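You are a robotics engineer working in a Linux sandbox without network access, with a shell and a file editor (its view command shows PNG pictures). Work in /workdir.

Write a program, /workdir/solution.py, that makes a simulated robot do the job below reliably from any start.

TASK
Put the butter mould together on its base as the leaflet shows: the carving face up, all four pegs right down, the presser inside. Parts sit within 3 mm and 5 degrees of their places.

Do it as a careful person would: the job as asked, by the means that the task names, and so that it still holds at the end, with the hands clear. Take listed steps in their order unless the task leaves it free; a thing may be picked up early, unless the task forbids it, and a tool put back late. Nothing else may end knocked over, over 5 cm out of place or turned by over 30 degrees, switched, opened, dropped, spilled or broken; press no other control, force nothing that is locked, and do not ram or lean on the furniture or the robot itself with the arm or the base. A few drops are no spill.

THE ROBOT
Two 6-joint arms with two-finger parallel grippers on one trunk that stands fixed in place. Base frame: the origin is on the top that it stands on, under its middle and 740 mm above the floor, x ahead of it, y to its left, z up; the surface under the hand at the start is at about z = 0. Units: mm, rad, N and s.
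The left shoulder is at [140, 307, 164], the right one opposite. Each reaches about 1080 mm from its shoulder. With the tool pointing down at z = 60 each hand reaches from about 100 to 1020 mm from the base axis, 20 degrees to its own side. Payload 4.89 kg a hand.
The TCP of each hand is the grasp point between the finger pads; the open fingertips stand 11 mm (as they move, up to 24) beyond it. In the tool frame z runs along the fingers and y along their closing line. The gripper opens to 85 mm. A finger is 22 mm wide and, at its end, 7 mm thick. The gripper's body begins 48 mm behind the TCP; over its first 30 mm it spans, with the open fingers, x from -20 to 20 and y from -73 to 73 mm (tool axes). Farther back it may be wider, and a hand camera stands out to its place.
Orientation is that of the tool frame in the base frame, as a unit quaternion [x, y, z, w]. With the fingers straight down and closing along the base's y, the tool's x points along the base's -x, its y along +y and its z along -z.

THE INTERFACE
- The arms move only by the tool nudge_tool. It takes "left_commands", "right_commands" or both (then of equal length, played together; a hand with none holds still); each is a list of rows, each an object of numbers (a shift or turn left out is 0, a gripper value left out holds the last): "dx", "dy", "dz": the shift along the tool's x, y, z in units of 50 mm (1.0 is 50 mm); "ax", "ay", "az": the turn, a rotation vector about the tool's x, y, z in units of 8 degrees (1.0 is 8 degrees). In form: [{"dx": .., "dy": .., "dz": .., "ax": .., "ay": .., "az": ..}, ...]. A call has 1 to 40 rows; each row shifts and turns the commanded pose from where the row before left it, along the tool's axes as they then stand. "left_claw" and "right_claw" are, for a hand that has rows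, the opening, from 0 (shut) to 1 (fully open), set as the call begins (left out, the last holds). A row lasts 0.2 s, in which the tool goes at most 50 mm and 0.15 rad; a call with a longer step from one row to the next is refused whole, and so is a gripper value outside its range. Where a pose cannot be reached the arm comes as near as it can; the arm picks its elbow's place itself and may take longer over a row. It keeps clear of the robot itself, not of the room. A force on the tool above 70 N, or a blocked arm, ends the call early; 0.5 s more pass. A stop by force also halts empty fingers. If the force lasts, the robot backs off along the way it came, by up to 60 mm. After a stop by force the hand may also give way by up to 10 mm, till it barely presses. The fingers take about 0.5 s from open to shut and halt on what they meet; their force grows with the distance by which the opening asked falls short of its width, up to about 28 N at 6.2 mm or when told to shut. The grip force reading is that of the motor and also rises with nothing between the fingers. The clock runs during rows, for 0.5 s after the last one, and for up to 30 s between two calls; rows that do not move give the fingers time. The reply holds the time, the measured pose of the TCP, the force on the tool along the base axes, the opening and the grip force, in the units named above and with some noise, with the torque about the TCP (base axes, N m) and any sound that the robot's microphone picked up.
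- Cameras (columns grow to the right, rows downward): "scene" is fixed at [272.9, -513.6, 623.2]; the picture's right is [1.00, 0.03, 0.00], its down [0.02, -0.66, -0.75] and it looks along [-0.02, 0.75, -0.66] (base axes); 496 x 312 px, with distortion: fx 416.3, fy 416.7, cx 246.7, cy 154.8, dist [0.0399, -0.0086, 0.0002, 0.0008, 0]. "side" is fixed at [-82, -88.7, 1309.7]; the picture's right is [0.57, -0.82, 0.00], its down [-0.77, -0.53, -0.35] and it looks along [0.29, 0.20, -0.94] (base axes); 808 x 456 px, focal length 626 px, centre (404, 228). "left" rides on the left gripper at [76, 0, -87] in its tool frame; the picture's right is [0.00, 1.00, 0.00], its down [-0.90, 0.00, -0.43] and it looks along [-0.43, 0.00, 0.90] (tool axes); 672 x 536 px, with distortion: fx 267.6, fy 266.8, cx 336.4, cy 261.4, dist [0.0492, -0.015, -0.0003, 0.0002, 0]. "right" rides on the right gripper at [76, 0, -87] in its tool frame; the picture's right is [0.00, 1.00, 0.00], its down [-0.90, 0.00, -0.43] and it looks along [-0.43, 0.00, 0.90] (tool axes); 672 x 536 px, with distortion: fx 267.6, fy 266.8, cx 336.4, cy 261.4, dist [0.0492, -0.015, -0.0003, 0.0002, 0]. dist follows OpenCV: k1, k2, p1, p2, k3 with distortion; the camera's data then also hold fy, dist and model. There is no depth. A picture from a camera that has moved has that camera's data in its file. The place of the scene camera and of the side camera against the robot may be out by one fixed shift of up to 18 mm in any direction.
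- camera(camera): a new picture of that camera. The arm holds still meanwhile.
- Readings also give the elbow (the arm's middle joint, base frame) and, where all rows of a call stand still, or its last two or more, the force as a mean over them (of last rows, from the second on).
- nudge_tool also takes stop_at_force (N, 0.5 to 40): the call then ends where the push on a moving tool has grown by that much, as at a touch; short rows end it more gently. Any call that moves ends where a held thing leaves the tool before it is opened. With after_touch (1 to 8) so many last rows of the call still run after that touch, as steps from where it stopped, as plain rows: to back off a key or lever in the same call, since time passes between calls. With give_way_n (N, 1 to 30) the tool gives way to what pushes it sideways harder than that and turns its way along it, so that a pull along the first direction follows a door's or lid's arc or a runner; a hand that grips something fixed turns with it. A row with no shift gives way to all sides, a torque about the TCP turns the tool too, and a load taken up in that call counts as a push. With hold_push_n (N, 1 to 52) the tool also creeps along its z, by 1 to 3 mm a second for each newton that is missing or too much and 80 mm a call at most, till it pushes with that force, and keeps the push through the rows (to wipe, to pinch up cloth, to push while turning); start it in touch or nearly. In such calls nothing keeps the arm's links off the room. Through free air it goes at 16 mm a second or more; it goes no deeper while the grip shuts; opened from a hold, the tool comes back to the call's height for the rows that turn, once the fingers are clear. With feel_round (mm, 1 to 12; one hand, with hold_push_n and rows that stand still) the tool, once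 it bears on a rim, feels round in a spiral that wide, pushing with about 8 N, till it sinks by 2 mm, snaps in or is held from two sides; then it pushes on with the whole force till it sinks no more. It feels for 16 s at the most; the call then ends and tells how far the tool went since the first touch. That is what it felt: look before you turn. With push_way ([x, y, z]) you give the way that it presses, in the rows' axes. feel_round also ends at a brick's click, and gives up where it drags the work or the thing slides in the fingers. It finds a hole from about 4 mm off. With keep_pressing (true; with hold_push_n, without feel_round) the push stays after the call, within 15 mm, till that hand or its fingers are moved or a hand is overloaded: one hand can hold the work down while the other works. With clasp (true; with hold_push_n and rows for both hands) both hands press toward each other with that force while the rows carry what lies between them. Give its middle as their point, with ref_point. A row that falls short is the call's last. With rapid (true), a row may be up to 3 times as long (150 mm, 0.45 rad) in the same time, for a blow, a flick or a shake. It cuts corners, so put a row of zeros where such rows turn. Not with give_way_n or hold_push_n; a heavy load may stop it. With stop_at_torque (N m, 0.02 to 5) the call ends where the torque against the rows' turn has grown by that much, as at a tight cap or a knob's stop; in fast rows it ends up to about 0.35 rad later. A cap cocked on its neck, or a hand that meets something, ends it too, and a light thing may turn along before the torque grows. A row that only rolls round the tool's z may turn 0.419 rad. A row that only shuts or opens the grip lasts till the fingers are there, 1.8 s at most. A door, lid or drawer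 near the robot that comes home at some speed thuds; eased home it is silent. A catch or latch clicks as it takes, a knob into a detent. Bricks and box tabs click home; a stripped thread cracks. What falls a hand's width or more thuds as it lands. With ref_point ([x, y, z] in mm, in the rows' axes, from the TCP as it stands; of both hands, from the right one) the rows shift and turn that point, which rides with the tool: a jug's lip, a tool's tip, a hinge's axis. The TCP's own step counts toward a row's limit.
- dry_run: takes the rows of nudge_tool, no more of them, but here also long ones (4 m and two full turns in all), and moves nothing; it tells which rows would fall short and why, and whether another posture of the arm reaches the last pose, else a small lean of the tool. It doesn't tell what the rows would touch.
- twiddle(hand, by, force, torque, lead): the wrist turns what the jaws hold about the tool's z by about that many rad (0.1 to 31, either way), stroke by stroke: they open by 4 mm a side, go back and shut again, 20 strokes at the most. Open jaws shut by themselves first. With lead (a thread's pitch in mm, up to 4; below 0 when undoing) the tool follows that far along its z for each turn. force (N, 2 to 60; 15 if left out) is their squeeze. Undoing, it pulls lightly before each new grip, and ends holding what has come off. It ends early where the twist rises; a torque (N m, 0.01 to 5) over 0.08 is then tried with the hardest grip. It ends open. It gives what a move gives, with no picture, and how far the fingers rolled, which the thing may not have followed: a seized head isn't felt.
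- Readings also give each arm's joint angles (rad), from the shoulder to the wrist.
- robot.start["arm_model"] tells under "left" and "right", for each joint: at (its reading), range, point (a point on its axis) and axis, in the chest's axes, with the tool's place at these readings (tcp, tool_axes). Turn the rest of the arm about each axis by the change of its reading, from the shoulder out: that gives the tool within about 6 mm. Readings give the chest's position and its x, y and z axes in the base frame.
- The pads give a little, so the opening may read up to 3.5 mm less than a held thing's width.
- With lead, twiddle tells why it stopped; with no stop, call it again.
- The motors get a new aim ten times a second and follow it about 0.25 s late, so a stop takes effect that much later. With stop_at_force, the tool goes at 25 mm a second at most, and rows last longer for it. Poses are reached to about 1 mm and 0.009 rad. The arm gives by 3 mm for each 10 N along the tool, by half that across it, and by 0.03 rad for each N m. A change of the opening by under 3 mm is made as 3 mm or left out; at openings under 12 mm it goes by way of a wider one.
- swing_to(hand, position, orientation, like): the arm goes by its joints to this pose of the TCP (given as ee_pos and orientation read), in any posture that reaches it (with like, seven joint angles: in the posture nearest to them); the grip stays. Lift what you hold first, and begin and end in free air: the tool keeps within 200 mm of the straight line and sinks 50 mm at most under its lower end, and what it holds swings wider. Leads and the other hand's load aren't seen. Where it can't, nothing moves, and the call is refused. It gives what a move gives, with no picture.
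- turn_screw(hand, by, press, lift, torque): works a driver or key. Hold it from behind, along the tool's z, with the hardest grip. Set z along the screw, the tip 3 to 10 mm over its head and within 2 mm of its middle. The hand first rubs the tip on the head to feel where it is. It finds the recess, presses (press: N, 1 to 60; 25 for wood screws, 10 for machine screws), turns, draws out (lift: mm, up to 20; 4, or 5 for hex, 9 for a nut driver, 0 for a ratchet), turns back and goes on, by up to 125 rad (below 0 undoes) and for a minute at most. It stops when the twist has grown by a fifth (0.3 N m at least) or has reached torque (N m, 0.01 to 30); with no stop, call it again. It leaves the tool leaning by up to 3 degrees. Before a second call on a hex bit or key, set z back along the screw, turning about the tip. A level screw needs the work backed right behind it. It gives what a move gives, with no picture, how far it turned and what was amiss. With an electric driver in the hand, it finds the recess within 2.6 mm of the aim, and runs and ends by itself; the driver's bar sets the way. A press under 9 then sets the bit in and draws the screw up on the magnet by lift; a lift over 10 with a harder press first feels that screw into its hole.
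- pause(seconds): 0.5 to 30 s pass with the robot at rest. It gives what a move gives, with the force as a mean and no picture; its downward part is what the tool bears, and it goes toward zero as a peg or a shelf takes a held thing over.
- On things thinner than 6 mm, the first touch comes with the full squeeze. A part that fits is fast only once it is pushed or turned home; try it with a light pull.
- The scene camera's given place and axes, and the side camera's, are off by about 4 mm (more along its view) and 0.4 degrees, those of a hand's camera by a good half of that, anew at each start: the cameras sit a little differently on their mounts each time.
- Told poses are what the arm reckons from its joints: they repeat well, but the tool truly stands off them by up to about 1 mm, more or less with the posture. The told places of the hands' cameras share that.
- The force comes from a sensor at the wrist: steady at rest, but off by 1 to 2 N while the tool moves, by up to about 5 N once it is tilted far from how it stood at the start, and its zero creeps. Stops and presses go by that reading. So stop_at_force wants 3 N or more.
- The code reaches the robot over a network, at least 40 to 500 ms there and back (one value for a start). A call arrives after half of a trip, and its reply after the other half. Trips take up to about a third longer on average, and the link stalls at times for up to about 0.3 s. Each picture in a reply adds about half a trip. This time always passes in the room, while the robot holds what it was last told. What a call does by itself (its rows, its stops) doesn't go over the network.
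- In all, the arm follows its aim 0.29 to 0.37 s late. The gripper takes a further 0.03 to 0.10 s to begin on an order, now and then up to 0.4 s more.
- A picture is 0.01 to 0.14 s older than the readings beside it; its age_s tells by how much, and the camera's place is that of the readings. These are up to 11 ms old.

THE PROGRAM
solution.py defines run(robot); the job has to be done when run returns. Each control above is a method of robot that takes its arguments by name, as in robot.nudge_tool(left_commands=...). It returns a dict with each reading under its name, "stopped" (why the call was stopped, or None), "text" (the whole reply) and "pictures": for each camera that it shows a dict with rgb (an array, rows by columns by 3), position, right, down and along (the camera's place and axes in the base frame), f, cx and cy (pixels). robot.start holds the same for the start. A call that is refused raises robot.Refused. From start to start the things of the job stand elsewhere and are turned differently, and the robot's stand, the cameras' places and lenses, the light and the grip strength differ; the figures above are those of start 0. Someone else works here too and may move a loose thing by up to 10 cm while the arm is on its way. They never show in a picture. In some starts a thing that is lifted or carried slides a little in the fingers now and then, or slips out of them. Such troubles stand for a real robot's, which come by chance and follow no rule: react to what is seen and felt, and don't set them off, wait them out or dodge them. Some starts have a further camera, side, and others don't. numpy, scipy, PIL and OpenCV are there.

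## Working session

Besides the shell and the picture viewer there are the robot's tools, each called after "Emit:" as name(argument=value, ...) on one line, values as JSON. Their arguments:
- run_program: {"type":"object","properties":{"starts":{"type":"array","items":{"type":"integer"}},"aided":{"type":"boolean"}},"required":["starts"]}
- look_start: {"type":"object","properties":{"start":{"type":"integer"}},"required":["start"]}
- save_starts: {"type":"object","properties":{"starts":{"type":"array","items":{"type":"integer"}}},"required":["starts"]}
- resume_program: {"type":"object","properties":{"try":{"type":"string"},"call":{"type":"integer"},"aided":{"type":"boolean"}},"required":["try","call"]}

Start 0 reads:
t: 0.0
left_ee_pos: [402.5, 497.6, 255.3]
left_orientation: [0.0, 1.0, 0.0, 0.0]
left_ft_force: [0.0, 0.0, 0.0]
left_wrist_torque: [0.0, 0.0, 0.0]
left_width: 85.1
left_grasp_force: 0.0
left_joint angles: [-0.614, -0.394, 0.0, 2.115, 1.723, 1.571, -0.616]
left_elbow: [-68.9, 320.1, 556.1]
right_ee_pos: [474.1, 30.3, 254.1]
right_orientation: [0.0, 1.0, 0.0, 0.001]
right_ft_force: [0.0, 0.0, 0.0]
right_wrist_torque: [0.0, 0.0, 0.0]
right_width: 85.1
right_grasp_force: 0.0
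right_joint angles: [0.607, 0.267, 0.0, 1.503, 1.772, 1.571, 0.607]
right_elbow: [148.0, -349.9, 574.0]
chest position: [-0.0, 0.0, 163.9]
chest axes: [[1.0, -0.0002, 0.0], [0.0002, 1.0, 0.0], [0.0, 0.0, 1.0]]
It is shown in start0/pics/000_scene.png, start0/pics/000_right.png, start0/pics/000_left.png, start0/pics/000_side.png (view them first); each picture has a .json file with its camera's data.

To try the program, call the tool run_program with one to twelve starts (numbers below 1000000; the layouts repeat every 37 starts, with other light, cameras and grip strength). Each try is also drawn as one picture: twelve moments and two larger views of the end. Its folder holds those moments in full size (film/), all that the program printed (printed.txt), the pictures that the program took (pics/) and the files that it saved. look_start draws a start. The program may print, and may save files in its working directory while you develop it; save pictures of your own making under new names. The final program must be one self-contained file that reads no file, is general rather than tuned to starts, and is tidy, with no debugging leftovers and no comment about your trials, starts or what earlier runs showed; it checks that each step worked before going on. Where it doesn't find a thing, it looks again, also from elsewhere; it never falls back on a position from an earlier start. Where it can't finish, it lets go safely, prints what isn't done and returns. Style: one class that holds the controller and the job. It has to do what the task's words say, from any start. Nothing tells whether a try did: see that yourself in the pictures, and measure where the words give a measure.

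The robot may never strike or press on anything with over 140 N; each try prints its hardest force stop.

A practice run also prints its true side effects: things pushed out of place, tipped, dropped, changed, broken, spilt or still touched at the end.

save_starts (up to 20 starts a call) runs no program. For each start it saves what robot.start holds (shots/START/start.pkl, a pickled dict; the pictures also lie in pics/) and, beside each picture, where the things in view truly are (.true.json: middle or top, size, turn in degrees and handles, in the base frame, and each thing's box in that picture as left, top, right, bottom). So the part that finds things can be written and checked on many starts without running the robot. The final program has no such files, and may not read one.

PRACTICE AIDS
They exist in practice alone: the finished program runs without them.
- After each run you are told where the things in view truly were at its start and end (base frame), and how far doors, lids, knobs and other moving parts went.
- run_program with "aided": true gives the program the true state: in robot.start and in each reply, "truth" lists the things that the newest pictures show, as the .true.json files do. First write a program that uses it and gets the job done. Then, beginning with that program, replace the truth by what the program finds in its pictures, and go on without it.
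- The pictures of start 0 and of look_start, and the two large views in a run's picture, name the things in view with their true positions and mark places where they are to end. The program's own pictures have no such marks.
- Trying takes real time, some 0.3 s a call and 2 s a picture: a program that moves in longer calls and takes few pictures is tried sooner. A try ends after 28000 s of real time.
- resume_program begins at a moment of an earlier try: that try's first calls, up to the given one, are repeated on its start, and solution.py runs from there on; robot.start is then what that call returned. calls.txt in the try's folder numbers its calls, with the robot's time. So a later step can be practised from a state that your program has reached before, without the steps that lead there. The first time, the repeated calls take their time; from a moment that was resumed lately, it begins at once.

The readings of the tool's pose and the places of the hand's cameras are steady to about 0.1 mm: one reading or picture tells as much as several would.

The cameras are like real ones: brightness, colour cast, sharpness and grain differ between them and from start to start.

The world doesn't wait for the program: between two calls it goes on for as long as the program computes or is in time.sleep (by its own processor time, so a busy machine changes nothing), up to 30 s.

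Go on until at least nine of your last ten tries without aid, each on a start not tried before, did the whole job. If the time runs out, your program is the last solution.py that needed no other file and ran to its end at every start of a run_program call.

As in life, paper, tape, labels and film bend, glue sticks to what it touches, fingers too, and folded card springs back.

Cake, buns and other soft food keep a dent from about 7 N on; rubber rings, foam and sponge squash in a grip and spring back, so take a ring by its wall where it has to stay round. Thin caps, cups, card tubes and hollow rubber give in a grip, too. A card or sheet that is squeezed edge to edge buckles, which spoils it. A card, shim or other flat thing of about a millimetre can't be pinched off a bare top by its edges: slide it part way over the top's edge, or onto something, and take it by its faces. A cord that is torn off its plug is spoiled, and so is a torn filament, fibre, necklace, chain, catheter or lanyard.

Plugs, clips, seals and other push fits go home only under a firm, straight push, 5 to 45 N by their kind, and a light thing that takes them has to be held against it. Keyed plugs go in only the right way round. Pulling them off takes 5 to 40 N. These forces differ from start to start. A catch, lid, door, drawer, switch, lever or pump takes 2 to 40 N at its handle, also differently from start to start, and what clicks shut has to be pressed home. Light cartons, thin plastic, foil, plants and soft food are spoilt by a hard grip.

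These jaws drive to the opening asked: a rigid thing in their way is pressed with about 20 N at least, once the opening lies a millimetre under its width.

```bash
cd /workdir; ls -laR . | head -50; cat start0/pics/*.json; nproc; free -g; python3 -V
```

```text
.:
total 16
drwxr-xr-x  4 agent agent 4096 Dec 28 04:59 .
drwxr-xr-x 22 root  root  4096 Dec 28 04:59 ..
drwxr-xr-x  2 agent agent 4096 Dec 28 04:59 pics
drwxr-xr-x  3 agent agent 4096 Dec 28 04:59 start0

./pics:
total 8
drwxr-xr-x 2 agent agent 4096 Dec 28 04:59 .
drwxr-xr-x 4 agent agent 4096 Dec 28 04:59 ..

./start0:
total 12
drwxr-xr-x 3 agent agent 4096 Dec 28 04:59 .
drwxr-xr-x 4 agent agent 4096 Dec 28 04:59 ..
drwxr-xr-x 2 agent agent 4096 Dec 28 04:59 pics

./start0/pics:
total 1548
drwxr-xr-x 2 agent agent   4096 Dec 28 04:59 .
drwxr-xr-x 3 agent agent   4096 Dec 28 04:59 ..
-rw-r--r-- 1 agent agent    269 Jan  1  1970 000_left.json
-rw-r--r-- 1 agent agent 427265 Jan  1  1970 000_left.png
-rw-r--r-- 1 agent agent    271 Jan  1  1970 000_right.json
-rw-r--r-- 1 agent agent 440242 Jan  1  1970 000_right.png
-rw-r--r-- 1 agent agent    273 Jan  1  1970 000_scene.json
-rw-r--r-- 1 agent agent 213830 Jan  1  1970 000_scene.png
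-rw-r--r-- 1 agent agent    195 Jan  1  1970 000_side.json
-rw-r--r-- 1 agent agent 467229 Jan  1  1970 000_side.png
{"position": [327.0, 498.3, 342.8], "right": [0.0003, 1.0, -0.001], "down": [0.9034, 0.0002, 0.4288], "along": [0.4288, -0.001, -0.9034], "f": 267.6, "cx": 336.4, "cy": 261.4, "fy": 266.8, "dist": [0.0492, -0.015, -0.0003, 0.0002, 0], "model": "radial", "age_s": 0.044}{"position": [398.7, 29.7, 339.2], "right": [-0.0003, 1.0, -0.0004], "down": [0.9026, 0.0005, 0.4306], "along": [0.4306, -0.0003, -0.9026], "f": 267.6, "cx": 336.4, "cy": 261.4, "fy": 266.8, "dist": [0.0492, -0.015, -0.0003, 0.0002, 0], "model": "radial", "age_s": 0.034}{"position": [272.9, -513.6, 623.2], "right": [0.9997, 0.0251, 0.0], "down": [0.0166, -0.6605, -0.7506], "along": [-0.0188, 0.7504, -0.6607], "f": 416.3, "cx": 246.7, "cy": 154.8, "fy": 416.7, "dist": [0.0399, -0.0086, 0.0002, 0.0008, 0], "model": "radial", "age_s": 0.063}{"position": [-82.0, -88.7, 1309.7], "right": [0.566, -0.8244, 0.0], "down": [-0.7722, -0.5302, -0.3502], "along": [0.2887, 0.1982, -0.9367], "f": 626.4, "cx": 404.0, "cy": 228.0, "age_s": 0.081}2
               total        used        free      shared  buff/cache   available
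Mem:               3           0           3           0           0           3
Swap:              0           0           0
Python 3.13.15
```

View /workdir/start0/pics/000_scene.png

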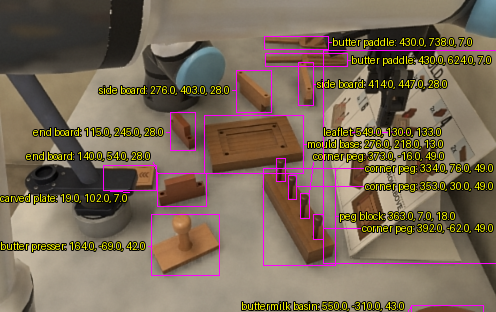

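View /workdir/start0/pics/000_right.png

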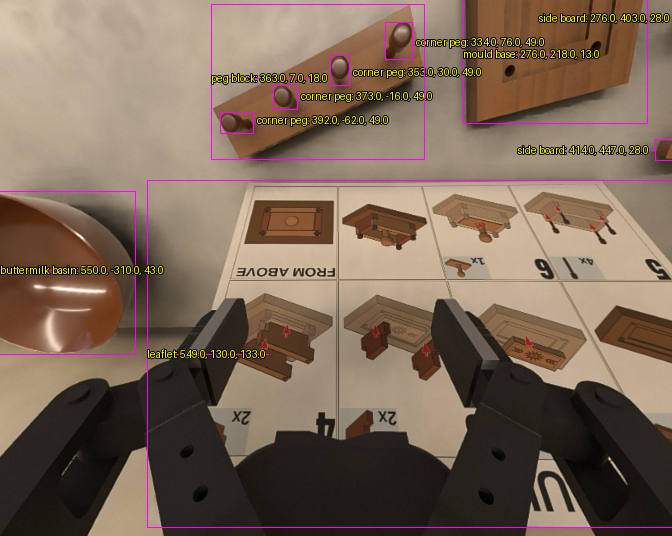

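View /workdir/start0/pics/000_left.png

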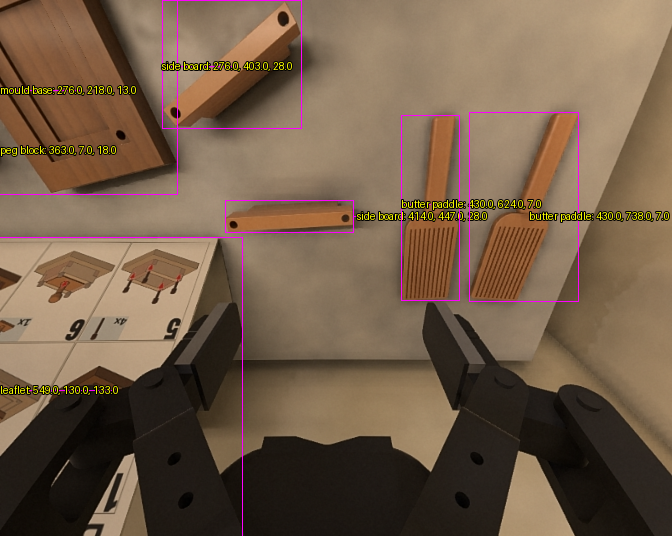

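View /workdir/start0/pics/000_side.png

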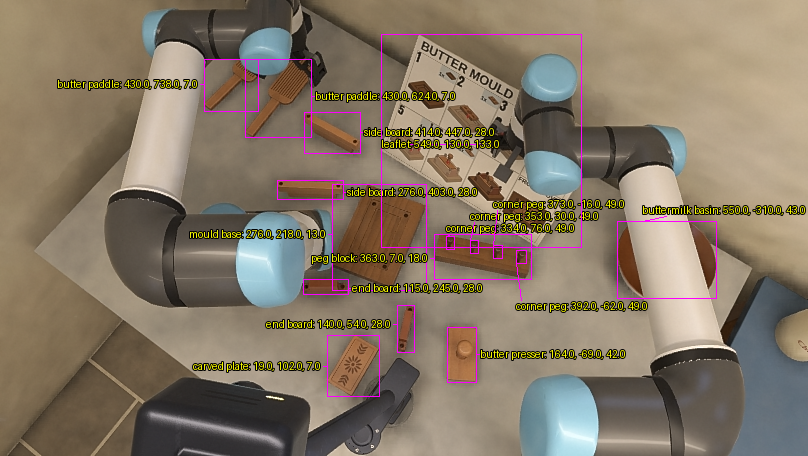

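Emit:
save_starts(starts=[0,1,2,3,4,5,6,7,8,9,10,11,12,13,14,15,16,17,18,19])

```text
shots/0: start.pkl, pics/000_scene.true.json, pics/000_right.true.json, pics/000_left.true.json, pics/000_side.true.json
shots/1: start.pkl, pics/000_scene.true.json, pics/000_right.true.json, pics/000_left.true.json, pics/000_side.true.json
shots/2: start.pkl, pics/000_scene.true.json, pics/000_right.true.json, pics/000_left.true.json, pics/000_side.true.json
shots/3: start.pkl, pics/000_scene.true.json, pics/000_right.true.json, pics/000_left.true.json, pics/000_side.true.json
shots/4: start.pkl, pics/000_scene.true.json, pics/000_right.true.json, pics/000_left.true.json, pics/000_side.true.json
shots/5: start.pkl, pics/000_scene.true.json, pics/000_right.true.json, pics/000_left.true.json, pics/000_side.true.json
shots/6: start.pkl, pics/000_scene.true.json, pics/000_right.true.json, pics/000_left.true.json, pics/000_side.true.json
shots/7: start.pkl, pics/000_scene.true.json, pics/000_right.true.json, pics/000_left.true.json, pics/000_side.true.json
shots/8: start.pkl, pics/000_scene.true.json, pics/000_right.true.json, pics/000_left.true.json, pics/000_side.true.json
shots/9: start.pkl, pics/000_scene.true.json, pics/000_right.true.json, pics/000_left.true.json, pics/000_side.true.json
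shots/10: start.pkl, pics/000_scene.true.json, pics/000_right.true.json, pics/000_left.true.json, pics/000_side.true.json
shots/11: start.pkl, pics/000_scene.true.json, pics/000_right.true.json, pics/000_left.true.json, pics/000_side.true.json
shots/12: start.pkl, pics/000_scene.true.json, pics/000_right.true.json, pics/000_left.true.json, pics/000_side.true.json
shots/13: start.pkl, pics/000_scene.true.json, pics/000_right.true.json, pics/000_left.true.json, pics/000_side.true.json
shots/14: start.pkl, pics/000_scene.true.json, pics/000_right.true.json, pics/000_left.true.json, pics/000_side.true.json
shots/15: start.pkl, pics/000_scene.true.json, pics/000_right.true.json, pics/000_left.true.json, pics/000_side.true.json
shots/16: start.pkl, pics/000_scene.true.json, pics/000_right.true.json, pics/000_left.true.json, pics/000_side.true.json
shots/17: start.pkl, pics/000_scene.true.json, pics/000_right.true.json, pics/000_left.true.json, pics/000_side.true.json
shots/18: start.pkl, pics/000_scene.true.json, pics/000_right.true.json, pics/000_left.true.json, pics/000_side.true.json
shots/19: start.pkl, pics/000_scene.true.json, pics/000_right.true.json, pics/000_left.true.json, pics/000_side.true.json
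```

Emit:
save_starts(starts=[20,21,22,23,24,25,26,27,28,29,30,31,32,33,34,35,36])

```text
shots/20: start.pkl, pics/000_scene.true.json, pics/000_right.true.json, pics/000_left.true.json, pics/000_side.true.json
shots/21: start.pkl, pics/000_scene.true.json, pics/000_right.true.json, pics/000_left.true.json, pics/000_side.true.json
shots/22: start.pkl, pics/000_scene.true.json, pics/000_right.true.json, pics/000_left.true.json, pics/000_side.true.json
shots/23: start.pkl, pics/000_scene.true.json, pics/000_right.true.json, pics/000_left.true.json, pics/000_side.true.json
shots/24: start.pkl, pics/000_scene.true.json, pics/000_right.true.json, pics/000_left.true.json, pics/000_side.true.json
shots/25: start.pkl, pics/000_scene.true.json, pics/000_right.true.json, pics/000_left.true.json, pics/000_side.true.json
shots/26: start.pkl, pics/000_scene.true.json, pics/000_right.true.json, pics/000_left.true.json, pics/000_side.true.json
shots/27: start.pkl, pics/000_scene.true.json, pics/000_right.true.json, pics/000_left.true.json, pics/000_side.true.json
shots/28: start.pkl, pics/000_scene.true.json, pics/000_right.true.json, pics/000_left.true.json, pics/000_side.true.json
shots/29: start.pkl, pics/000_scene.true.json, pics/000_right.true.json, pics/000_left.true.json, pics/000_side.true.json
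shots/30: start.pkl, pics/000_scene.true.json, pics/000_right.true.json, pics/000_left.true.json, pics/000_side.true.json
shots/31: start.pkl, pics/000_scene.true.json, pics/000_right.true.json, pics/000_left.true.json, pics/000_side.true.json
shots/32: start.pkl, pics/000_scene.true.json, pics/000_right.true.json, pics/000_left.true.json, pics/000_side.true.json
shots/33: start.pkl, pics/000_scene.true.json, pics/000_right.true.json, pics/000_left.true.json, pics/000_side.true.json
shots/34: start.pkl, pics/000_scene.true.json, pics/000_right.true.json, pics/000_left.true.json, pics/000_side.true.json
shots/35: start.pkl, pics/000_scene.true.json, pics/000_right.true.json, pics/000_left.true.json, pics/000_side.true.json
shots/36: start.pkl, pics/000_scene.true.json, pics/000_right.true.json, pics/000_left.true.json, pics/000_side.true.json
```

```bash
cd /workdir; ls shots/0 shots/0/pics; cat shots/0/pics/000_side.true.json; echo; python3 -c "
import pickle
s=pickle.load(open('shots/0/start.pkl','rb'))
for k,v in s.items():
    if k=='pictures':
        for c,p in v.items(): print(c,{a:(b if a!='rgb' else b.shape) for a,b in p.items()})
    else: print(k,':',v)
"; pip list 2>/dev/null
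```

```text
shots/0:
pics
start.pkl

shots/0/pics:
000_left.json
000_left.png
000_left.true.json
000_right.json
000_right.png
000_right.true.json
000_scene.json
000_scene.png
000_scene.true.json
000_side.json
000_side.png
000_side.true.json
{"time_s": 0.0, "things": [{"name": "mould base", "centre": [276.0, 218.0, 13.0], "size": [200.0, 140.0, 26.0], "yaw": 13.0, "tilt": 0, "foot_top_z": [0.0, 26.0], "box": [332, 184, 426, 290]}, {"name": "carved plate", "centre": [19.0, 102.0, 7.0], "size": [109.0, 59.0, 14.0], "yaw": 5.0, "tilt": 0, "foot_top_z": [0.0, 14.0], "box": [327, 335, 379, 396]}, {"name": "end board", "centre": [140.0, 54.0, 28.0], "size": [92.0, 16.0, 55.0], "yaw": 22.0, "tilt": 0, "foot_top_z": [0.0, 55.0], "box": [397, 305, 414, 352]}, {"name": "side board", "centre": [276.0, 403.0, 28.0], "size": [142.0, 16.0, 55.0], "yaw": -58.0, "tilt": 0, "foot_top_z": [0.0, 55.0], "box": [277, 180, 343, 199]}, {"name": "end board", "centre": [115.0, 245.0, 28.0], "size": [92.0, 16.0, 55.0], "yaw": -55.0, "tilt": 0, "foot_top_z": [0.0, 55.0], "box": [303, 279, 348, 294]}, {"name": "side board", "centre": [414.0, 447.0, 28.0], "size": [142.0, 16.0, 55.0], "yaw": 93.0, "tilt": 0, "foot_top_z": [0.0, 55.0], "box": [304, 112, 360, 153]}, {"name": "corner peg", "centre": [334.0, 76.0, 49.0], "size": [15.0, 15.0, 81.0], "yaw": -67.0, "tilt": 0, "foot_top_z": [8.0, 89.0], "box": [446, 236, 454, 249]}, {"name": "corner peg", "centre": [353.0, 30.0, 49.0], "size": [15.0, 15.0, 81.0], "yaw": -67.0, "tilt": 0, "foot_top_z": [8.0, 89.0], "box": [470, 240, 478, 253]}, {"name": "corner peg", "centre": [373.0, -16.0, 49.0], "size": [15.0, 15.0, 81.0], "yaw": -67.0, "tilt": 0, "foot_top_z": [8.0, 89.0], "box": [493, 245, 502, 258]}, {"name": "corner peg", "centre": [392.0, -62.0, 49.0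], "size": [15.0, 15.0, 81.0], "yaw": -67.0, "tilt": 0, "foot_top_z": [8.0, 89.0], "box": [516, 250, 526, 263]}, {"name": "butter presser", "centre": [164.0, -69.0, 42.0], "size": [108.0, 58.0, 84.0], "yaw": 32.0, "tilt": 0, "foot_top_z": [0.0, 84.0], "box": [447, 327, 476, 382]}, {"name": "leaflet", "centre": [549.0, 130.0, 133.0], "size": [420.0, 193.0, 265.0], "yaw": -90.0, "tilt": 0, "foot_top_z": [0.0, 265.0], "box": [381, 34, 581, 247]}, {"name": "peg block", "centre": [363.0, 7.0, 18.0], "size": [200.0, 50.0, 36.0], "yaw": -67.0, "tilt": 0, "foot_top_z": [0.0, 36.0], "box": [434, 234, 531, 279]}, {"name": "butter paddle", "centre": [430.0, 624.0, 7.0], "size": [68.0, 240.0, 13.0], "yaw": 93.0, "tilt": 0, "foot_top_z": [0.0, 13.0], "box": [245, 59, 311, 137]}, {"name": "butter paddle", "centre": [430.0, 738.0, 7.0], "size": [68.0, 240.0, 13.0], "yaw": 86.0, "tilt": 0, "foot_top_z": [0.0, 13.0], "box": [204, 59, 258, 111]}, {"name": "buttermilk basin", "centre": [550.0, -310.0, 43.0], "size": [200.0, 200.0, 86.0], "yaw": -90.0, "tilt": 0, "foot_top_z": [0.0, 86.0], "box": [617, 221, 716, 298]}]}
stopped : None
text : t: 0.0
left_ee_pos: [402.5, 497.6, 255.3]
left_orientation: [0.0, 1.0, 0.0, 0.0]
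left_ft_force: [0.0, 0.0, 0.0]
left_wrist_torque: [0.0, 0.0, 0.0]
left_width: 85.1
left_grasp_force: 0.0
left_joint angles: [-0.614, -0.394, 0.0, 2.115, 1.723, 1.571, -0.616]
left_elbow: [-68.9, 320.1, 556.1]
right_ee_pos: [474.1, 30.3, 254.1]
right_orientation: [0.0, 1.0, 0.0, 0.001]
right_ft_force: [0.0, 0.0, 0.0]
right_wrist_torque: [0.0, 0.0, 0.0]
right_width: 85.1
right_grasp_force: 0.0
right_joint angles: [0.607, 0.267, 0.0, 1.503, 1.772, 1.571, 0.607]
right_elbow: [148.0, -349.9, 574.0]
chest position: [-0.0, 0.0, 163.9]
chest axes: [[1.0, -0.0002, 0.0], [0.0002, 1.0, 0.0], [0.0, 0.0, 1.0]]
t : 0.0
left_ee_pos : [402.5, 497.6, 255.3]
left_orientation : [0.0, 1.0, 0.0, 0.0]
left_ft_force : [0.0, 0.0, 0.0]
left_wrist_torque : [0.0, 0.0, 0.0]
left_width : 85.1
left_grasp_force : 0.0
left_joint angles : [-0.614, -0.394, 0.0, 2.115, 1.723, 1.571, -0.616]
left_elbow : [-68.9, 320.1, 556.1]
right_ee_pos : [474.1, 30.3, 254.1]
right_orientation : [0.0, 1.0, 0.0, 0.001]
right_ft_force : [0.0, 0.0, 0.0]
right_wrist_torque : [0.0, 0.0, 0.0]
right_width : 85.1
right_grasp_force : 0.0
right_joint angles : [0.607, 0.267, 0.0, 1.503, 1.772, 1.571, 0.607]
right_elbow : [148.0, -349.9, 574.0]
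chest position : [-0.0, 0.0, 163.9]
chest axes : [[1.0, -0.0002, 0.0], [0.0002, 1.0, 0.0], [0.0, 0.0, 1.0]]
scene {'position': array([ 272.9, -513.6,  623.2]), 'right': array([0.9997, 0.0251, 0.    ]), 'down': array([ 0.0166, -0.6605, -0.7506]), 'along': array([-0.0188,  0.7504, -0.6607]), 'f': 416.3, 'cx': 246.7, 'cy': 154.8, 'fy': 416.7, 'dist': array([ 0.0399, -0.0086,  0.0002,  0.0008,  0.    ]), 'model': 'radial', 'age_s': 0.063, 'rgb': (312, 496, 3)}
right {'position': array([398.7,  29.7, 339.2]), 'right': array([-3.e-04,  1.e+00, -4.e-04]), 'down': array([9.026e-01, 5.000e-04, 4.306e-01]), 'along': array([ 4.306e-01, -3.000e-04, -9.026e-01]), 'f': 267.6, 'cx': 336.4, 'cy': 261.4, 'fy': 266.8, 'dist': array([ 0.0492, -0.015 , -0.0003,  0.0002,  0.    ]), 'model': 'radial', 'age_s': 0.034, 'rgb': (536, 672, 3)}
left {'position': array([327. , 498.3, 342.8]), 'right': array([ 3.e-04,  1.e+00, -1.e-03]), 'down': array([9.034e-01, 2.000e-04, 4.288e-01]), 'along': array([ 0.4288, -0.001 , -0.9034]), 'f': 267.6, 'cx': 336.4, 'cy': 261.4, 'fy': 266.8, 'dist': array([ 0.0492, -0.015 , -0.0003,  0.0002,  0.    ]), 'model': 'radial', 'age_s': 0.044, 'rgb': (536, 672, 3)}
side {'position': array([ -82. ,  -88.7, 1309.7]), 'right': array([ 0.566 , -0.8244,  0.    ]), 'down': array([-0.7722, -0.5302, -0.3502]), 'along': array([ 0.2887,  0.1982, -0.9367]), 'f': 626.4, 'cx': 404.0, 'cy': 228.0, 'age_s': 0.081, 'rgb': (456, 808, 3)}
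arm_model : {'left': {'at': [-0.61505, -0.3941, 0.0, 2.11604, 1.72194, 1.57062, -0.6154], 'range': [[-2.96706, 2.96706], [-1.65806, 1.95477], [0.0, 0.0], [0.03491, 2.86234], [-1.15192, 4.76475], [-2.96706, 2.96706], [-3.05433, 3.05433]], 'point': [[60.0, 420.0, 0.0], [139.6, 307.3, 0.0], [139.6, 307.3, 0.0], [-69.2, 320.1, 392.5], [247.3, 543.7, 333.4], [320.5, 440.0, 333.4], [402.2, 497.7, 233.4]], 'axis': [[0.0, 0.0, -1.0], [-0.5771, 0.8167, 0.0], [0.0, 0.0, 0.0], [-0.5771, 0.8167, 0.0], [0.5771, -0.8167, 0.0], [0.8167, 0.5771, 0.0001], [-0.0002, 0.0001, 1.0]], 'slides': [False, False, False, False, False, False, False], 'tcp': [402.3, 497.7, 91.4], 'tool_axes': [[-1.0, 0.0002, -0.0002], [0.0002, 1.0, -0.0001], [0.0002, -0.0001, -1.0]]}, 'right': {'at': [0.60685, 0.26721, 0.0, 1.5036, 1.77238, 1.57132, 0.60668], 'range': [[-2.96706, 2.96706], [-1.65806, 1.95477], [0.0, 0.0], [0.03491, 2.86234], [-1.15192, 4.76475], [-2.96706, 2.96706], [-3.05433, 3.05433]], 'point': [[60.0, -420.0, 0.0], [-18.7, -306.6, 0.0], [-18.7, -306.6, 0.0], [148.2, -350.3, 410.0], [463.8, -131.1, 332.1], [391.3, -26.8, 332.1], [473.6, 30.3, 232.3]], 'axis': [[0.0, 0.0, 1.0], [-0.5703, 0.8214, 0.0], [0.0, 0.0, 0.0], [-0.5703, 0.8214, 0.0], [0.5703, -0.8214, 0.0], [-0.8214, -0.5703, -0.0017], [0.0017, 0.0005, -1.0]], 'slides': [False, False, False, False, False, False, False], 'tcp': [473.9, 30.3, 90.2], 'tool_axes': [[-1.0, -0.0002, -0.0017], [-0.0002, 1.0, 0.0005], [0.0017, 0.0005, -1.0]]}}
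```

```bash
cd /workdir; cat > tl.py <<'EOF'
import json,glob,pickle,numpy as np
def truth(s):
    th={}
    for f in sorted(glob.glob(f'shots/{s}/pics/*.true.json')):
        for t in json.load(open(f))['things']:
            k=(t['name'],tuple(t['centre']))
            th.setdefault(k,dict(t,cams=[]))['cams'].append(f.split('_')[-1].split('.')[0])
    return list(th.values())
if __name__=='__main__':
    for s in range(37):
        st=pickle.load(open(f'shots/{s}/start.pkl','rb'))
        print('==',s,st['left_ee_pos'],st['right_ee_pos'],list(st['pictures']),st['chest position'],st['pictures']['scene']['position'], st['pictures'].get('side',{}).get('position'))
        if s<8:
          for t in sorted(truth(s),key=lambda t:t['name']):
            print('   ',t['name'],t['centre'],t['size'],t['yaw'],t['tilt'],t['cams'])
EOF
python3 tl.py; python3 -c "import cv2,scipy,numpy;print(cv2.__version__,scipy.__version__,numpy.__version__)"; python3 -c "import matplotlib" ; python3 -c "import mujoco"; python3 -c "import torch"; which gcc g++
```

```text
== 0 [402.5, 497.6, 255.3] [474.1, 30.3, 254.1] ['scene', 'right', 'left', 'side'] [-0.0, 0.0, 163.9] [ 272.9 -513.6  623.2] [ -82.   -88.7 1309.7]
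    butter paddle [430.0, 624.0, 7.0] [68.0, 240.0, 13.0] 93.0 0 ['left', 'right', 'scene', 'side']
    butter paddle [430.0, 738.0, 7.0] [68.0, 240.0, 13.0] 86.0 0 ['left', 'right', 'scene', 'side']
    butter presser [164.0, -69.0, 42.0] [108.0, 58.0, 84.0] 32.0 0 ['left', 'right', 'scene', 'side']
    buttermilk basin [550.0, -310.0, 43.0] [200.0, 200.0, 86.0] -90.0 0 ['left', 'right', 'scene', 'side']
    carved plate [19.0, 102.0, 7.0] [109.0, 59.0, 14.0] 5.0 0 ['left', 'right', 'scene', 'side']
    corner peg [334.0, 76.0, 49.0] [15.0, 15.0, 81.0] -67.0 0 ['left', 'right', 'scene', 'side']
    corner peg [353.0, 30.0, 49.0] [15.0, 15.0, 81.0] -67.0 0 ['left', 'right', 'scene', 'side']
    corner peg [373.0, -16.0, 49.0] [15.0, 15.0, 81.0] -67.0 0 ['left', 'right', 'scene', 'side']
    corner peg [392.0, -62.0, 49.0] [15.0, 15.0, 81.0] -67.0 0 ['left', 'right', 'scene', 'side']
    end board [140.0, 54.0, 28.0] [92.0, 16.0, 55.0] 22.0 0 ['left', 'right', 'scene', 'side']
    end board [115.0, 245.0, 28.0] [92.0, 16.0, 55.0] -55.0 0 ['left', 'right', 'scene', 'side']
    leaflet [549.0, 130.0, 133.0] [420.0, 193.0, 265.0] -90.0 0 ['left', 'right', 'scene', 'side']
    mould base [276.0, 218.0, 13.0] [200.0, 140.0, 26.0] 13.0 0 ['left', 'right', 'scene', 'side']
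    peg block [363.0, 7.0, 18.0] [200.0, 50.0, 36.0] -67.0 0 ['left', 'right', 'scene', 'side']
    side board [276.0, 403.0, 28.0] [142.0, 16.0, 55.0] -58.0 0 ['left', 'right', 'scene', 'side']
    side board [414.0, 447.0, 28.0] [142.0, 16.0, 55.0] 93.0 0 ['left', 'right', 'scene', 'side']
== 1 [557.6, 60.3, 278.2] [488.7, -357.3, 343.6] ['scene', 'right', 'left', 'side'] [0.1, 0.1, 163.8] [ -11.4 -147.5 1057.5] [ 585.2  -64.2 1391.5]
    butter presser [324.0, -356.0, 42.0] [108.0, 58.0, 84.0] 79.0 0 ['left', 'right', 'scene', 'side']
    buttermilk basin [600.0, -410.0, 43.0] [200.0, 200.0, 86.0] -90.0 0 ['left', 'right', 'scene', 'side']
    carved plate [115.0, 219.0, 7.0] [109.0, 59.0, 14.0] -165.0 0 ['left', 'right', 'scene', 'side']
    corner peg [344.0, -76.0, 49.0] [15.0, 15.0, 81.0] -77.0 0 ['left', 'right', 'scene', 'side']
    corner peg [355.0, -125.0, 49.0] [15.0, 15.0, 81.0] -77.0 0 ['left', 'right', 'scene', 'side']
    corner peg [367.0, -173.0, 49.0] [15.0, 15.0, 81.0] -77.0 0 ['left', 'right', 'scene', 'side']
    corner peg [378.0, -222.0, 49.0] [15.0, 15.0, 81.0] -77.0 0 ['left', 'right', 'scene', 'side']
    end board [120.0, 28.0, 28.0] [92.0, 16.0, 55.0] 129.0 0 ['left', 'right', 'scene', 'side']
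    end board [13.0, -127.0, 28.0] [92.0, 16.0, 55.0] 176.0 0 ['left', 'right', 'scene', 'side']
    leaflet [611.0, 50.0, 133.0] [420.0, 193.0, 265.0] -90.0 0 ['left', 'right', 'scene', 'side']
    mould base [348.0, 104.0, 13.0] [200.0, 140.0, 26.0] 87.0 0 ['left', 'right', 'scene', 'side']
    peg block [361.0, -149.0, 18.0] [200.0, 50.0, 36.0] -77.0 0 ['left', 'right', 'scene', 'side']
    side board [251.0, 386.0, 28.0] [142.0, 16.0, 55.0] -149.0 0 ['left', 'right', 'scene', 'side']
    side board [409.0, 311.0, 28.0] [142.0, 16.0, 55.0] 6.0 0 ['left', 'right', 'scene', 'side']
== 2 [558.5, 53.5, 349.6] [573.2, -524.4, 255.9] ['scene', 'right', 'left', 'side'] [0.0, 0.0, 163.8] [ 622.2 -591.6  934.6] [ -35.2  -97.5 1117.5]
    butter presser [85.0, -247.0, 42.0] [108.0, 58.0, 84.0] 13.0 0 ['left', 'right', 'scene', 'side']
    buttermilk basin [600.0, -460.0, 43.0] [200.0, 200.0, 86.0] -90.0 0 ['left', 'right', 'scene', 'side']
    carved plate [93.0, 287.0, 7.0] [109.0, 59.0, 14.0] 170.0 0 ['left', 'right', 'scene', 'side']
    chicory canister [640.0, -780.0, 67.0] [100.0, 100.0, 134.0] -82.0 0 ['left', 'right', 'scene', 'side']
    cocoa canister [640.0, -905.0, 57.0] [100.0, 100.0, 114.0] -96.0 0 ['left', 'right', 'scene', 'side']
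    corner peg [358.0, -129.0, 49.0] [15.0, 15.0, 81.0] -95.0 0 ['left', 'right', 'scene', 'side']
    corner peg [354.0, -178.0, 49.0] [15.0, 15.0, 81.0] -95.0 0 ['left', 'right', 'scene', 'side']
    corner peg [350.0, -228.0, 49.0] [15.0, 15.0, 81.0] -95.0 0 ['left', 'right', 'scene', 'side']
    corner peg [346.0, -278.0, 49.0] [15.0, 15.0, 81.0] -95.0 0 ['left', 'right', 'scene', 'side']
    end board [316.0, -2.0, 28.0] [92.0, 16.0, 55.0] 147.0 0 ['left', 'right', 'scene', 'side']
    end board [414.0, -166.0, 28.0] [92.0, 16.0, 55.0] 96.0 0 ['left', 'right', 'scene', 'side']
    leaflet [592.0, 44.0, 133.0] [420.0, 193.0, 265.0] -92.0 0 ['left', 'right', 'scene', 'side']
    mould base [164.0, 2.0, 13.0] [200.0, 140.0, 26.0] -101.0 0 ['left', 'right', 'scene', 'side']
    side board [370.0, 94.0, 28.0] [142.0, 16.0, 55.0] -170.0 0 ['left', 'right', 'scene', 'side']
    side board [317.0, 238.0, 28.0] [142.0, 16.0, 55.0] -115.0 0 ['left', 'right', 'scene', 'side']
== 3 [525.0, 197.7, 344.6] [508.5, -236.5, 280.3] ['scene', 'right', 'left', 'side'] [-0.1, 0.0, 164.1] [-24.4 766.3 659.3] [  86.7  177.9 1016.3]
    butter presser [210.0, -165.0, 42.0] [108.0, 58.0, 84.0] -38.0 0 ['left', 'right', 'scene', 'side']
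    buttermilk basin [650.0, -310.0, 43.0] [200.0, 200.0, 86.0] -90.0 0 ['left', 'right', 'scene', 'side']
    carved plate [285.0, 429.0, 7.0] [109.0, 59.0, 14.0] -131.0 0 ['left', 'right', 'scene', 'side']
    corner peg [457.0, 27.0, 49.0] [15.0, 15.0, 81.0] -78.0 0 ['left', 'right', 'scene', 'side']
    corner peg [467.0, -22.0, 49.0] [15.0, 15.0, 81.0] -78.0 0 ['left', 'right', 'scene', 'side']
    corner peg [478.0, -70.0, 49.0] [15.0, 15.0, 81.0] -78.0 0 ['left', 'right', 'scene', 'side']
    corner peg [489.0, -119.0, 49.0] [15.0, 15.0, 81.0] -78.0 0 ['left', 'right', 'scene', 'side']
    end board [307.0, 4.0, 28.0] [92.0, 16.0, 55.0] 122.0 0 ['left', 'right', 'scene', 'side']
    end board [356.0, -105.0, 28.0] [92.0, 16.0, 55.0] -79.0 0 ['left', 'right', 'scene', 'side']
    leaflet [644.0, 251.0, 133.0] [420.0, 193.0, 265.0] -90.0 0 ['left', 'right', 'scene', 'side']
    mould base [378.0, 166.0, 13.0] [200.0, 140.0, 26.0] 168.0 0 ['left', 'right', 'scene', 'side']
    peg block [473.0, -46.0, 18.0] [200.0, 50.0, 36.0] -78.0 0 ['left', 'right', 'scene', 'side']
    side board [170.0, 241.0, 28.0] [142.0, 16.0, 55.0] 151.0 0 ['left', 'right', 'scene', 'side']
    side board [454.0, 345.0, 28.0] [142.0, 16.0, 55.0] -36.0 0 ['left', 'right', 'scene', 'side']
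== 4 [580.2, 289.5, 323.0] [527.6, -188.8, 263.2] ['scene', 'right', 'left', 'side'] [-0.0, -0.2, 163.9] [  413.7 -1565.9  1457.3] [ -34.4  -92.9 1003.6]
    butter presser [86.0, -115.0, 42.0] [108.0, 58.0, 84.0] 4.0 0 ['left', 'right', 'scene', 'side']
    buttermilk basin [600.0, -310.0, 43.0] [200.0, 200.0, 86.0] -90.0 0 ['left', 'right', 'scene', 'side']
    carved plate [43.0, 245.0, 7.0] [109.0, 59.0, 14.0] 63.0 0 ['left', 'right', 'scene', 'side']
    corner peg [408.0, 10.0, 49.0] [15.0, 15.0, 81.0] -97.0 0 ['left', 'right', 'scene', 'side']
    corner peg [402.0, -40.0, 49.0] [15.0, 15.0, 81.0] -97.0 0 ['left', 'right', 'scene', 'side']
    corner peg [396.0, -90.0, 49.0] [15.0, 15.0, 81.0] -97.0 0 ['left', 'right', 'scene', 'side']
    corner peg [391.0, -139.0, 49.0] [15.0, 15.0, 81.0] -97.0 0 ['left', 'right', 'scene', 'side']
    end board [115.0, 101.0, 28.0] [92.0, 16.0, 55.0] 35.0 0 ['left', 'right', 'scene', 'side']
    end board [268.0, -26.0, 28.0] [92.0, 16.0, 55.0] 73.0 0 ['left', 'right', 'scene', 'side']
    leaflet [581.0, 127.0, 133.0] [420.0, 193.0, 265.0] -89.0 0 ['left', 'right', 'scene', 'side']
    mould base [316.0, 160.0, 13.0] [200.0, 140.0, 26.0] -168.0 0 ['left', 'right', 'scene', 'side']
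    peg block [399.0, -65.0, 18.0] [200.0, 50.0, 36.0] -97.0 0 ['left', 'right', 'scene', 'side']
    side board [298.0, 333.0, 28.0] [142.0, 16.0, 55.0] 118.0 0 ['left', 'right', 'scene', 'side']
    side board [322.0, 465.0, 28.0] [142.0, 16.0, 55.0] 176.0 0 ['left', 'right', 'scene', 'side']
== 5 [627.3, 348.9, 285.7] [607.9, -97.4, 260.7] ['scene', 'right', 'left', 'side'] [-0.0, -0.1, 164.0] [-172.5 -310.1  655.9] [ -26.4 -157.3 1268. ]
    butter paddle [530.0, 624.0, 7.0] [68.0, 240.0, 13.0] 93.0 0 ['left', 'right', 'scene', 'side']
    butter presser [304.0, -101.0, 42.0] [108.0, 58.0, 84.0] 55.0 0 ['left', 'right', 'scene', 'side']
    buttermilk basin [650.0, -310.0, 43.0] [200.0, 200.0, 86.0] -90.0 0 ['left', 'right', 'scene', 'side']
    carved plate [217.0, 333.0, 7.0] [109.0, 59.0, 14.0] 2.0 0 ['left', 'right', 'scene', 'side']
    corner peg [446.0, 28.0, 49.0] [15.0, 15.0, 81.0] -86.0 0 ['left', 'right', 'scene', 'side']
    corner peg [449.0, -22.0, 49.0] [15.0, 15.0, 81.0] -86.0 0 ['left', 'right', 'scene', 'side']
    corner peg [453.0, -72.0, 49.0] [15.0, 15.0, 81.0] -86.0 0 ['left', 'right', 'scene', 'side']
    corner peg [456.0, -121.0, 49.0] [15.0, 15.0, 81.0] -86.0 0 ['left', 'right', 'scene', 'side']
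    end board [257.0, 84.0, 28.0] [92.0, 16.0, 55.0] 118.0 0 ['left', 'right', 'scene', 'side']
    end board [229.0, 233.0, 28.0] [92.0, 16.0, 55.0] -141.0 0 ['left', 'right', 'scene', 'side']
    leaflet [660.0, 150.0, 133.0] [420.0, 193.0, 265.0] -92.0 0 ['left', 'right', 'scene', 'side']
    mould base [413.0, 155.0, 13.0] [200.0, 140.0, 26.0] -1.0 0 ['left', 'right', 'scene', 'side']
    peg block [451.0, -47.0, 18.0] [200.0, 50.0, 36.0] -86.0 0 ['left', 'right', 'scene', 'side']
    side board [264.0, 437.0, 28.0] [142.0, 16.0, 55.0] 143.0 0 ['left', 'right', 'scene', 'side']
    side board [516.0, 433.0, 28.0] [142.0, 16.0, 55.0] 99.0 0 ['left', 'right', 'scene', 'side']
== 6 [580.1, 259.8, 278.7] [533.5, -172.9, 317.3] ['scene', 'right', 'left', 'side'] [-0.3, -0.0, 164.1] [ 93.9 745.6 808.4] [ 113.3   84.8 1043.8]
    butter presser [252.0, -50.0, 42.0] [108.0, 58.0, 84.0] 150.0 0 ['left', 'right', 'scene', 'side']
    buttermilk basin [650.0, -310.0, 43.0] [200.0, 200.0, 86.0] -90.0 0 ['left', 'right', 'scene', 'side']
    carved plate [221.0, 344.0, 7.0] [109.0, 59.0, 14.0] 116.0 0 ['left', 'right', 'scene', 'side']
    corner peg [410.0, 25.0, 49.0] [15.0, 15.0, 81.0] -90.0 0 ['left', 'right', 'scene', 'side']
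    corner peg [410.0, -25.0, 49.0] [15.0, 15.0, 81.0] -90.0 0 ['left', 'right', 'scene', 'side']
    corner peg [410.0, -75.0, 49.0] [15.0, 15.0, 81.0] -90.0 0 ['left', 'right', 'scene', 'side']
    corner peg [410.0, -125.0, 49.0] [15.0, 15.0, 81.0] -90.0 0 ['left', 'right', 'scene', 'side']
    end board [387.0, 157.0, 28.0] [92.0, 16.0, 55.0] 29.0 0 ['left', 'right', 'scene', 'side']
    end board [497.0, -111.0, 28.0] [92.0, 16.0, 55.0] 66.0 0 ['left', 'right', 'scene', 'side']
    leaflet [656.0, 100.0, 133.0] [420.0, 193.0, 265.0] -92.0 0 ['left', 'right', 'scene', 'side']
    mould base [203.0, 138.0, 13.0] [200.0, 140.0, 26.0] -171.0 0 ['left', 'right', 'scene', 'side']
    peg block [410.0, -50.0, 18.0] [200.0, 50.0, 36.0] -90.0 0 ['left', 'right', 'scene', 'side']
    side board [486.0, 225.0, 28.0] [142.0, 16.0, 55.0] 95.0 0 ['left', 'right', 'scene', 'side']
    side board [412.0, 474.0, 28.0] [142.0, 16.0, 55.0] 3.0 0 ['left', 'right', 'scene', 'side']
== 7 [471.4, -53.8, 261.8] [451.5, -609.1, 285.4] ['scene', 'right', 'left', 'side'] [0.1, 0.1, 164.1] [ 614.2 -551.3  980.8] [-112.2 -956.7  659.7]
    butter presser [200.0, -404.0, 42.0] [108.0, 58.0, 84.0] -106.0 0 ['left', 'right', 'scene', 'side']
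    buttermilk basin [650.0, -510.0, 43.0] [200.0, 200.0, 86.0] -90.0 0 ['left', 'right', 'scene', 'side']
    carved plate [89.0, 217.0, 7.0] [109.0, 59.0, 14.0] 111.0 0 ['left', 'right', 'scene', 'side']
    chicory canister [690.0, -830.0, 67.0] [100.0, 100.0, 134.0] -82.0 0 ['left', 'right', 'scene', 'side']
    corner peg [360.0, -167.0, 49.0] [15.0, 15.0, 81.0] -78.0 0 ['left', 'right', 'scene', 'side']
    corner peg [371.0, -216.0, 49.0] [15.0, 15.0, 81.0] -78.0 0 ['left', 'right', 'scene', 'side']
    corner peg [382.0, -265.0, 49.0] [15.0, 15.0, 81.0] -78.0 0 ['left', 'right', 'scene', 'side']
    corner peg [392.0, -314.0, 49.0] [15.0, 15.0, 81.0] -78.0 0 ['left', 'right', 'scene', 'side']
    end board [84.0, -125.0, 28.0] [92.0, 16.0, 55.0] 2.0 0 ['left', 'right', 'scene', 'side']
    end board [139.0, 28.0, 28.0] [92.0, 16.0, 55.0] -107.0 0 ['left', 'right', 'scene', 'side']
    leaflet [660.0, 89.0, 133.0] [420.0, 193.0, 265.0] -89.0 0 ['left', 'right', 'scene', 'side']
    mould base [298.0, 0.0, 13.0] [200.0, 140.0, 26.0] -91.0 0 ['left', 'right', 'scene', 'side']
    peg block [376.0, -240.0, 18.0] [200.0, 50.0, 36.0] -78.0 0 ['left', 'right', 'scene', 'side']
    side board [327.0, 225.0, 28.0] [142.0, 16.0, 55.0] -94.0 0 ['left', 'right', 'scene', 'side']
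    side board [480.0, 148.0, 28.0] [142.0, 16.0, 55.0] 104.0 0 ['left', 'right', 'scene', 'side']
== 8 [552.8, 94.0, 252.2] [662.9, -450.9, 292.4] ['scene', 'right', 'left', 'side'] [0.0, -0.2, 164.1] [ 224.2 -883.9  671.5] [ -425.7 -1365.2  1027.8]
== 9 [599.9, 181.5, 271.5] [540.5, -300.9, 245.9] ['scene', 'right', 'left', 'side'] [0.0, 0.1, 163.9] [207.7 733.7 697.2] [  9.7  42.8 984.7]
== 10 [616.0, 267.3, 323.0] [516.3, -218.7, 318.9] ['scene', 'right', 'left', 'side'] [-0.0, 0.0, 164.0] [ 133.5 -375.6  898.3] [  95.   242.9 1064.8]
== 11 [474.6, -5.4, 249.2] [494.0, -577.2, 257.5] ['scene', 'right', 'left', 'side'] [-0.0, -0.0, 163.9] [  15.6 -928.   639.1] [-160.8 -122.6 1324.3]
== 12 [518.6, 214.6, 324.5] [495.5, -262.4, 341.3] ['scene', 'right', 'left', 'side'] [0.0, 0.1, 163.8] [ 195.1 -706.4  661. ] [ -390.  -1180.2  1060.3]
== 13 [553.1, 93.0, 255.9] [539.3, -446.8, 286.8] ['scene', 'right', 'left', 'side'] [0.1, -0.1, 164.0] [ 667.8 -436.3  927.5] [  41.  -124.1 1084.5]
== 14 [507.2, 398.0, 338.9] [555.2, -82.0, 320.9] ['scene', 'right', 'left', 'side'] [0.1, 0.1, 163.9] [  578.  -1081.4  1219.3] [  26.9  -73.7 1014.7]
== 15 [560.2, -31.1, 302.7] [401.6, -488.3, 296.8] ['scene', 'right', 'left', 'side'] [-0.1, -0.1, 164.1] [661.3 568.5 619.8] [ -87.5 -262.5 1365.2]
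== 16 [581.6, 340.1, 312.1] [542.9, -140.9, 346.2] ['scene', 'right', 'left', 'side'] [-0.0, -0.1, 163.9] [ 153.  -426.9  841.5] [  43.5  173.2 1046.3]
== 17 [676.7, 327.6, 276.1] [540.2, -152.6, 274.0] ['scene', 'right', 'left', 'side'] [-0.2, -0.1, 164.0] [719.4 362.  931.4] [  59.6  -53.8 1066.6]
== 18 [556.3, 72.1, 313.5] [595.0, -530.3, 319.3] ['scene', 'right', 'left', 'side'] [0.0, 0.1, 164.0] [-139.6 -744.7  749.9] [  32.8   32.8 1130.2]
== 19 [384.9, -53.2, 301.1] [401.6, -461.1, 307.4] ['scene', 'right', 'left', 'side'] [0.3, 0.0, 164.0] [ 755.2 -222.3  941.1] [ -64.3 -269.4 1068. ]
== 20 [542.1, 354.3, 343.2] [554.5, -85.7, 350.4] ['scene', 'right', 'left', 'side'] [0.0, 0.0, 163.9] [ 529.2 -522.9  688.9] [ 129.2  184.5 1026.7]
== 21 [559.9, -39.4, 316.9] [454.9, -528.3, 338.6] ['scene', 'right', 'left', 'side'] [-0.1, -0.0, 164.0] [ 651.2 -492.8  923.4] [  58.8 -152.4 1063.7]
== 22 [557.3, 64.2, 310.6] [526.0, -426.9, 319.2] ['scene', 'right', 'left', 'side'] [0.0, -0.1, 164.1] [232.8 675.8 683.2] [  13.5   78.6 1009.7]
== 23 [542.0, 145.3, 312.3] [611.0, -403.2, 262.3] ['scene', 'right', 'left', 'side'] [0.0, -0.1, 164.0] [ -378.6 -1270.9  1022.5] [ 411.8 -159.2 1111.2]
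== 24 [613.2, 179.0, 303.2] [516.2, -219.9, 341.9] ['scene', 'right', 'left', 'side'] [-0.1, -0.1, 163.9] [-88.7  27.1 830.9] [ 319.6   54.2 1039.9]
== 25 [572.7, 292.7, 339.9] [545.8, -130.9, 248.4] ['scene', 'right', 'left', 'side'] [-0.1, -0.1, 163.9] [ 216.5 -365.   904.1] [  83.2  188.1 1059.8]
== 26 [663.2, 335.0, 291.0] [638.9, -133.7, 243.1] ['scene', 'right', 'left', 'side'] [-0.1, -0.1, 163.9] [272.3 766.3 779.9] [ 25.7 -67.8 990.1]
== 27 [490.6, 272.0, 293.1] [574.9, -170.8, 346.4] ['scene', 'right', 'left', 'side'] [-0.1, 0.1, 164.0] [  618.4 -1519.1  1491.2] [  92.7 -656.5  527.5]
== 28 [552.6, 97.1, 268.0] [583.3, -414.7, 328.6] ['scene', 'right', 'left', 'side'] [0.1, -0.1, 164.1] [524.6 718.6 664.2] [  65.4  -81.3 1098.7]
== 29 [488.8, 275.9, 338.4] [542.4, -142.1, 272.3] ['scene', 'right', 'left', 'side'] [-0.1, 0.0, 163.8] [273.  761.2 795.2] [  51.5  172.3 1032.5]
== 30 [554.2, 89.0, 317.8] [688.5, -348.8, 266.0] ['scene', 'right', 'left', 'side'] [0.0, 0.2, 164.0] [ 575.1 -528.3  942.9] [  14.8  -48.9 1125.6]
== 31 [466.7, -87.2, 350.7] [388.7, -511.1, 248.6] ['scene', 'right', 'left', 'side'] [-0.0, 0.0, 164.1] [744.4 137.8 872.8] [  79.5  -66.8 1076.1]
== 32 [646.2, 86.8, 287.8] [524.7, -457.2, 349.6] ['scene', 'right', 'left', 'side'] [0.1, -0.0, 163.8] [ -78.4   16.8 1038.7] [ 484.9  247.3 1037.6]
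== 33 [556.6, 266.1, 321.5] [617.2, -227.3, 271.7] ['scene', 'right', 'left', 'side'] [-0.0, 0.1, 163.9] [ 254.7 -662.6  635.4] [  47.4  -51.6 1051.8]
== 34 [539.9, 294.8, 349.4] [545.9, -129.5, 242.6] ['scene', 'right', 'left', 'side'] [0.0, -0.1, 164.1] [ 110.7 -658.   649.4] [  -5.4  -18.9 1064. ]
== 35 [473.6, 32.4, 297.9] [600.9, -512.3, 248.4] ['scene', 'right', 'left', 'side'] [0.1, -0.1, 164.0] [ 664.6 -610.8  921.5] [  22.1  -99.2 1173.7]
== 36 [526.2, 194.0, 329.5] [569.7, -221.4, 268.3] ['scene', 'right', 'left', 'side'] [0.1, 0.2, 164.0] [455.7 797.4 792.6] [ -11.7 -144.  1038.1]
4.12.0 1.16.1 2.3.5Traceback (most recent call last):
  File "<string>", line 1, in <module>
    import matplotlib
ModuleNotFoundError: No module named 'matplotlib'
Traceback (most recent call last):
  File "<string>", line 1, in <module>
    import torch
ModuleNotFoundError: No module named 'torch'
which: no gcc in (/usr/local/sbin:/usr/local/bin:/usr/sbin:/usr/bin:/sbin:/bin)
which: no g++ in (/usr/local/sbin:/usr/local/bin:/usr/sbin:/usr/bin:/sbin:/bin)
```

```bash
cd /workdir; cat > lay.py <<'EOF'
import cv2,numpy as np,pickle
from tl import truth
cols={'mould base':(0,0,255),'carved plate':(0,160,0),'end board':(255,0,0),'side board':(255,0,255),'corner peg':(0,0,0),'butter presser':(0,150,200),'leaflet':(128,128,128),'peg block':(100,100,0)}
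def draw(s,sc=0.3):
    im=np.full((290,400,3),255,np.uint8)
    def P(x,y): return (int(200-y*sc),int(250-x*sc))
    for t in truth(s):
        c=t['centre'];a=np.radians(t['yaw']);R=np.array([[np.cos(a),-np.sin(a)],[np.sin(a),np.cos(a)]])
        pts=[P(*(np.array(c[:2])+R@np.array([i*t['size'][0]/2,j*t['size'][1]/2]))) for i,j in [(1,1),(1,-1),(-1,-1),(-1,1)]]
        cv2.polylines(im,[np.array(pts)],True,cols.get(t['name'],(180,180,180)),1)
    for y in (420,-420): cv2.circle(im,P(60,y),int(75*sc),(0,0,0),1)
    cv2.circle(im,P(0,0),2,(0,0,0),-1)
    cv2.putText(im,str(s),(5,20),0,0.6,(0,0,0),2)
    cv2.rectangle(im,(0,0),(399,289),(0,0,0),1)
    return im
for k,(a,b) in enumerate([(0,20),(20,37)]):
    ims=[draw(s) for s in range(a,b)]
    while len(ims)<20: ims.append(ims[0]*0)
    cv2.imwrite(f'lay{k}.png',np.vstack([np.hstack(ims[i*4:i*4+4]) for i in range(5)]))
for s in range(37):
    T=truth(s)
    print(s,[(t['name'],t['tilt'],t['size']) for t in T if t['tilt']!=0 or t['name'] not in cols], len([t for t in T if t['name'] in cols]))
import collections
print(collections.Counter((t['name'],tuple(t['size'])) for s in range(37) for t in truth(s)))
EOF
python3 lay.py | tail -1; python3 lay.py | awk '{print $1,$NF}' | tr '\n' ';'
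```

```text
Counter({('corner peg', (15.0, 15.0, 81.0)): 148, ('end board', (92.0, 16.0, 55.0)): 74, ('side board', (142.0, 16.0, 55.0)): 74, ('mould base', (200.0, 140.0, 26.0)): 37, ('carved plate', (109.0, 59.0, 14.0)): 37, ('butter presser', (108.0, 58.0, 84.0)): 37, ('leaflet', (420.0, 193.0, 265.0)): 37, ('buttermilk basin', (200.0, 200.0, 86.0)): 37, ('peg block', (200.0, 50.0, 36.0)): 36, ('chicory canister', (100.0, 100.0, 134.0)): 13, ('butter paddle', (68.0, 240.0, 13.0)): 9, ('cocoa canister', (100.0, 100.0, 114.0)): 4})
0 13;1 13;2 12;3 13;4 13;5 13;6 13;7 13;8 13;9 13;10 13;11 13;12 13;13 13;14 13;15 13;16 13;17 13;18 13;19 13;20 13;21 13;22 13;23 13;24 13;25 13;26 13;27 13;28 13;29 13;30 13;31 13;32 13;33 13;34 13;35 13;36 13;Counter({('corner 4});
```

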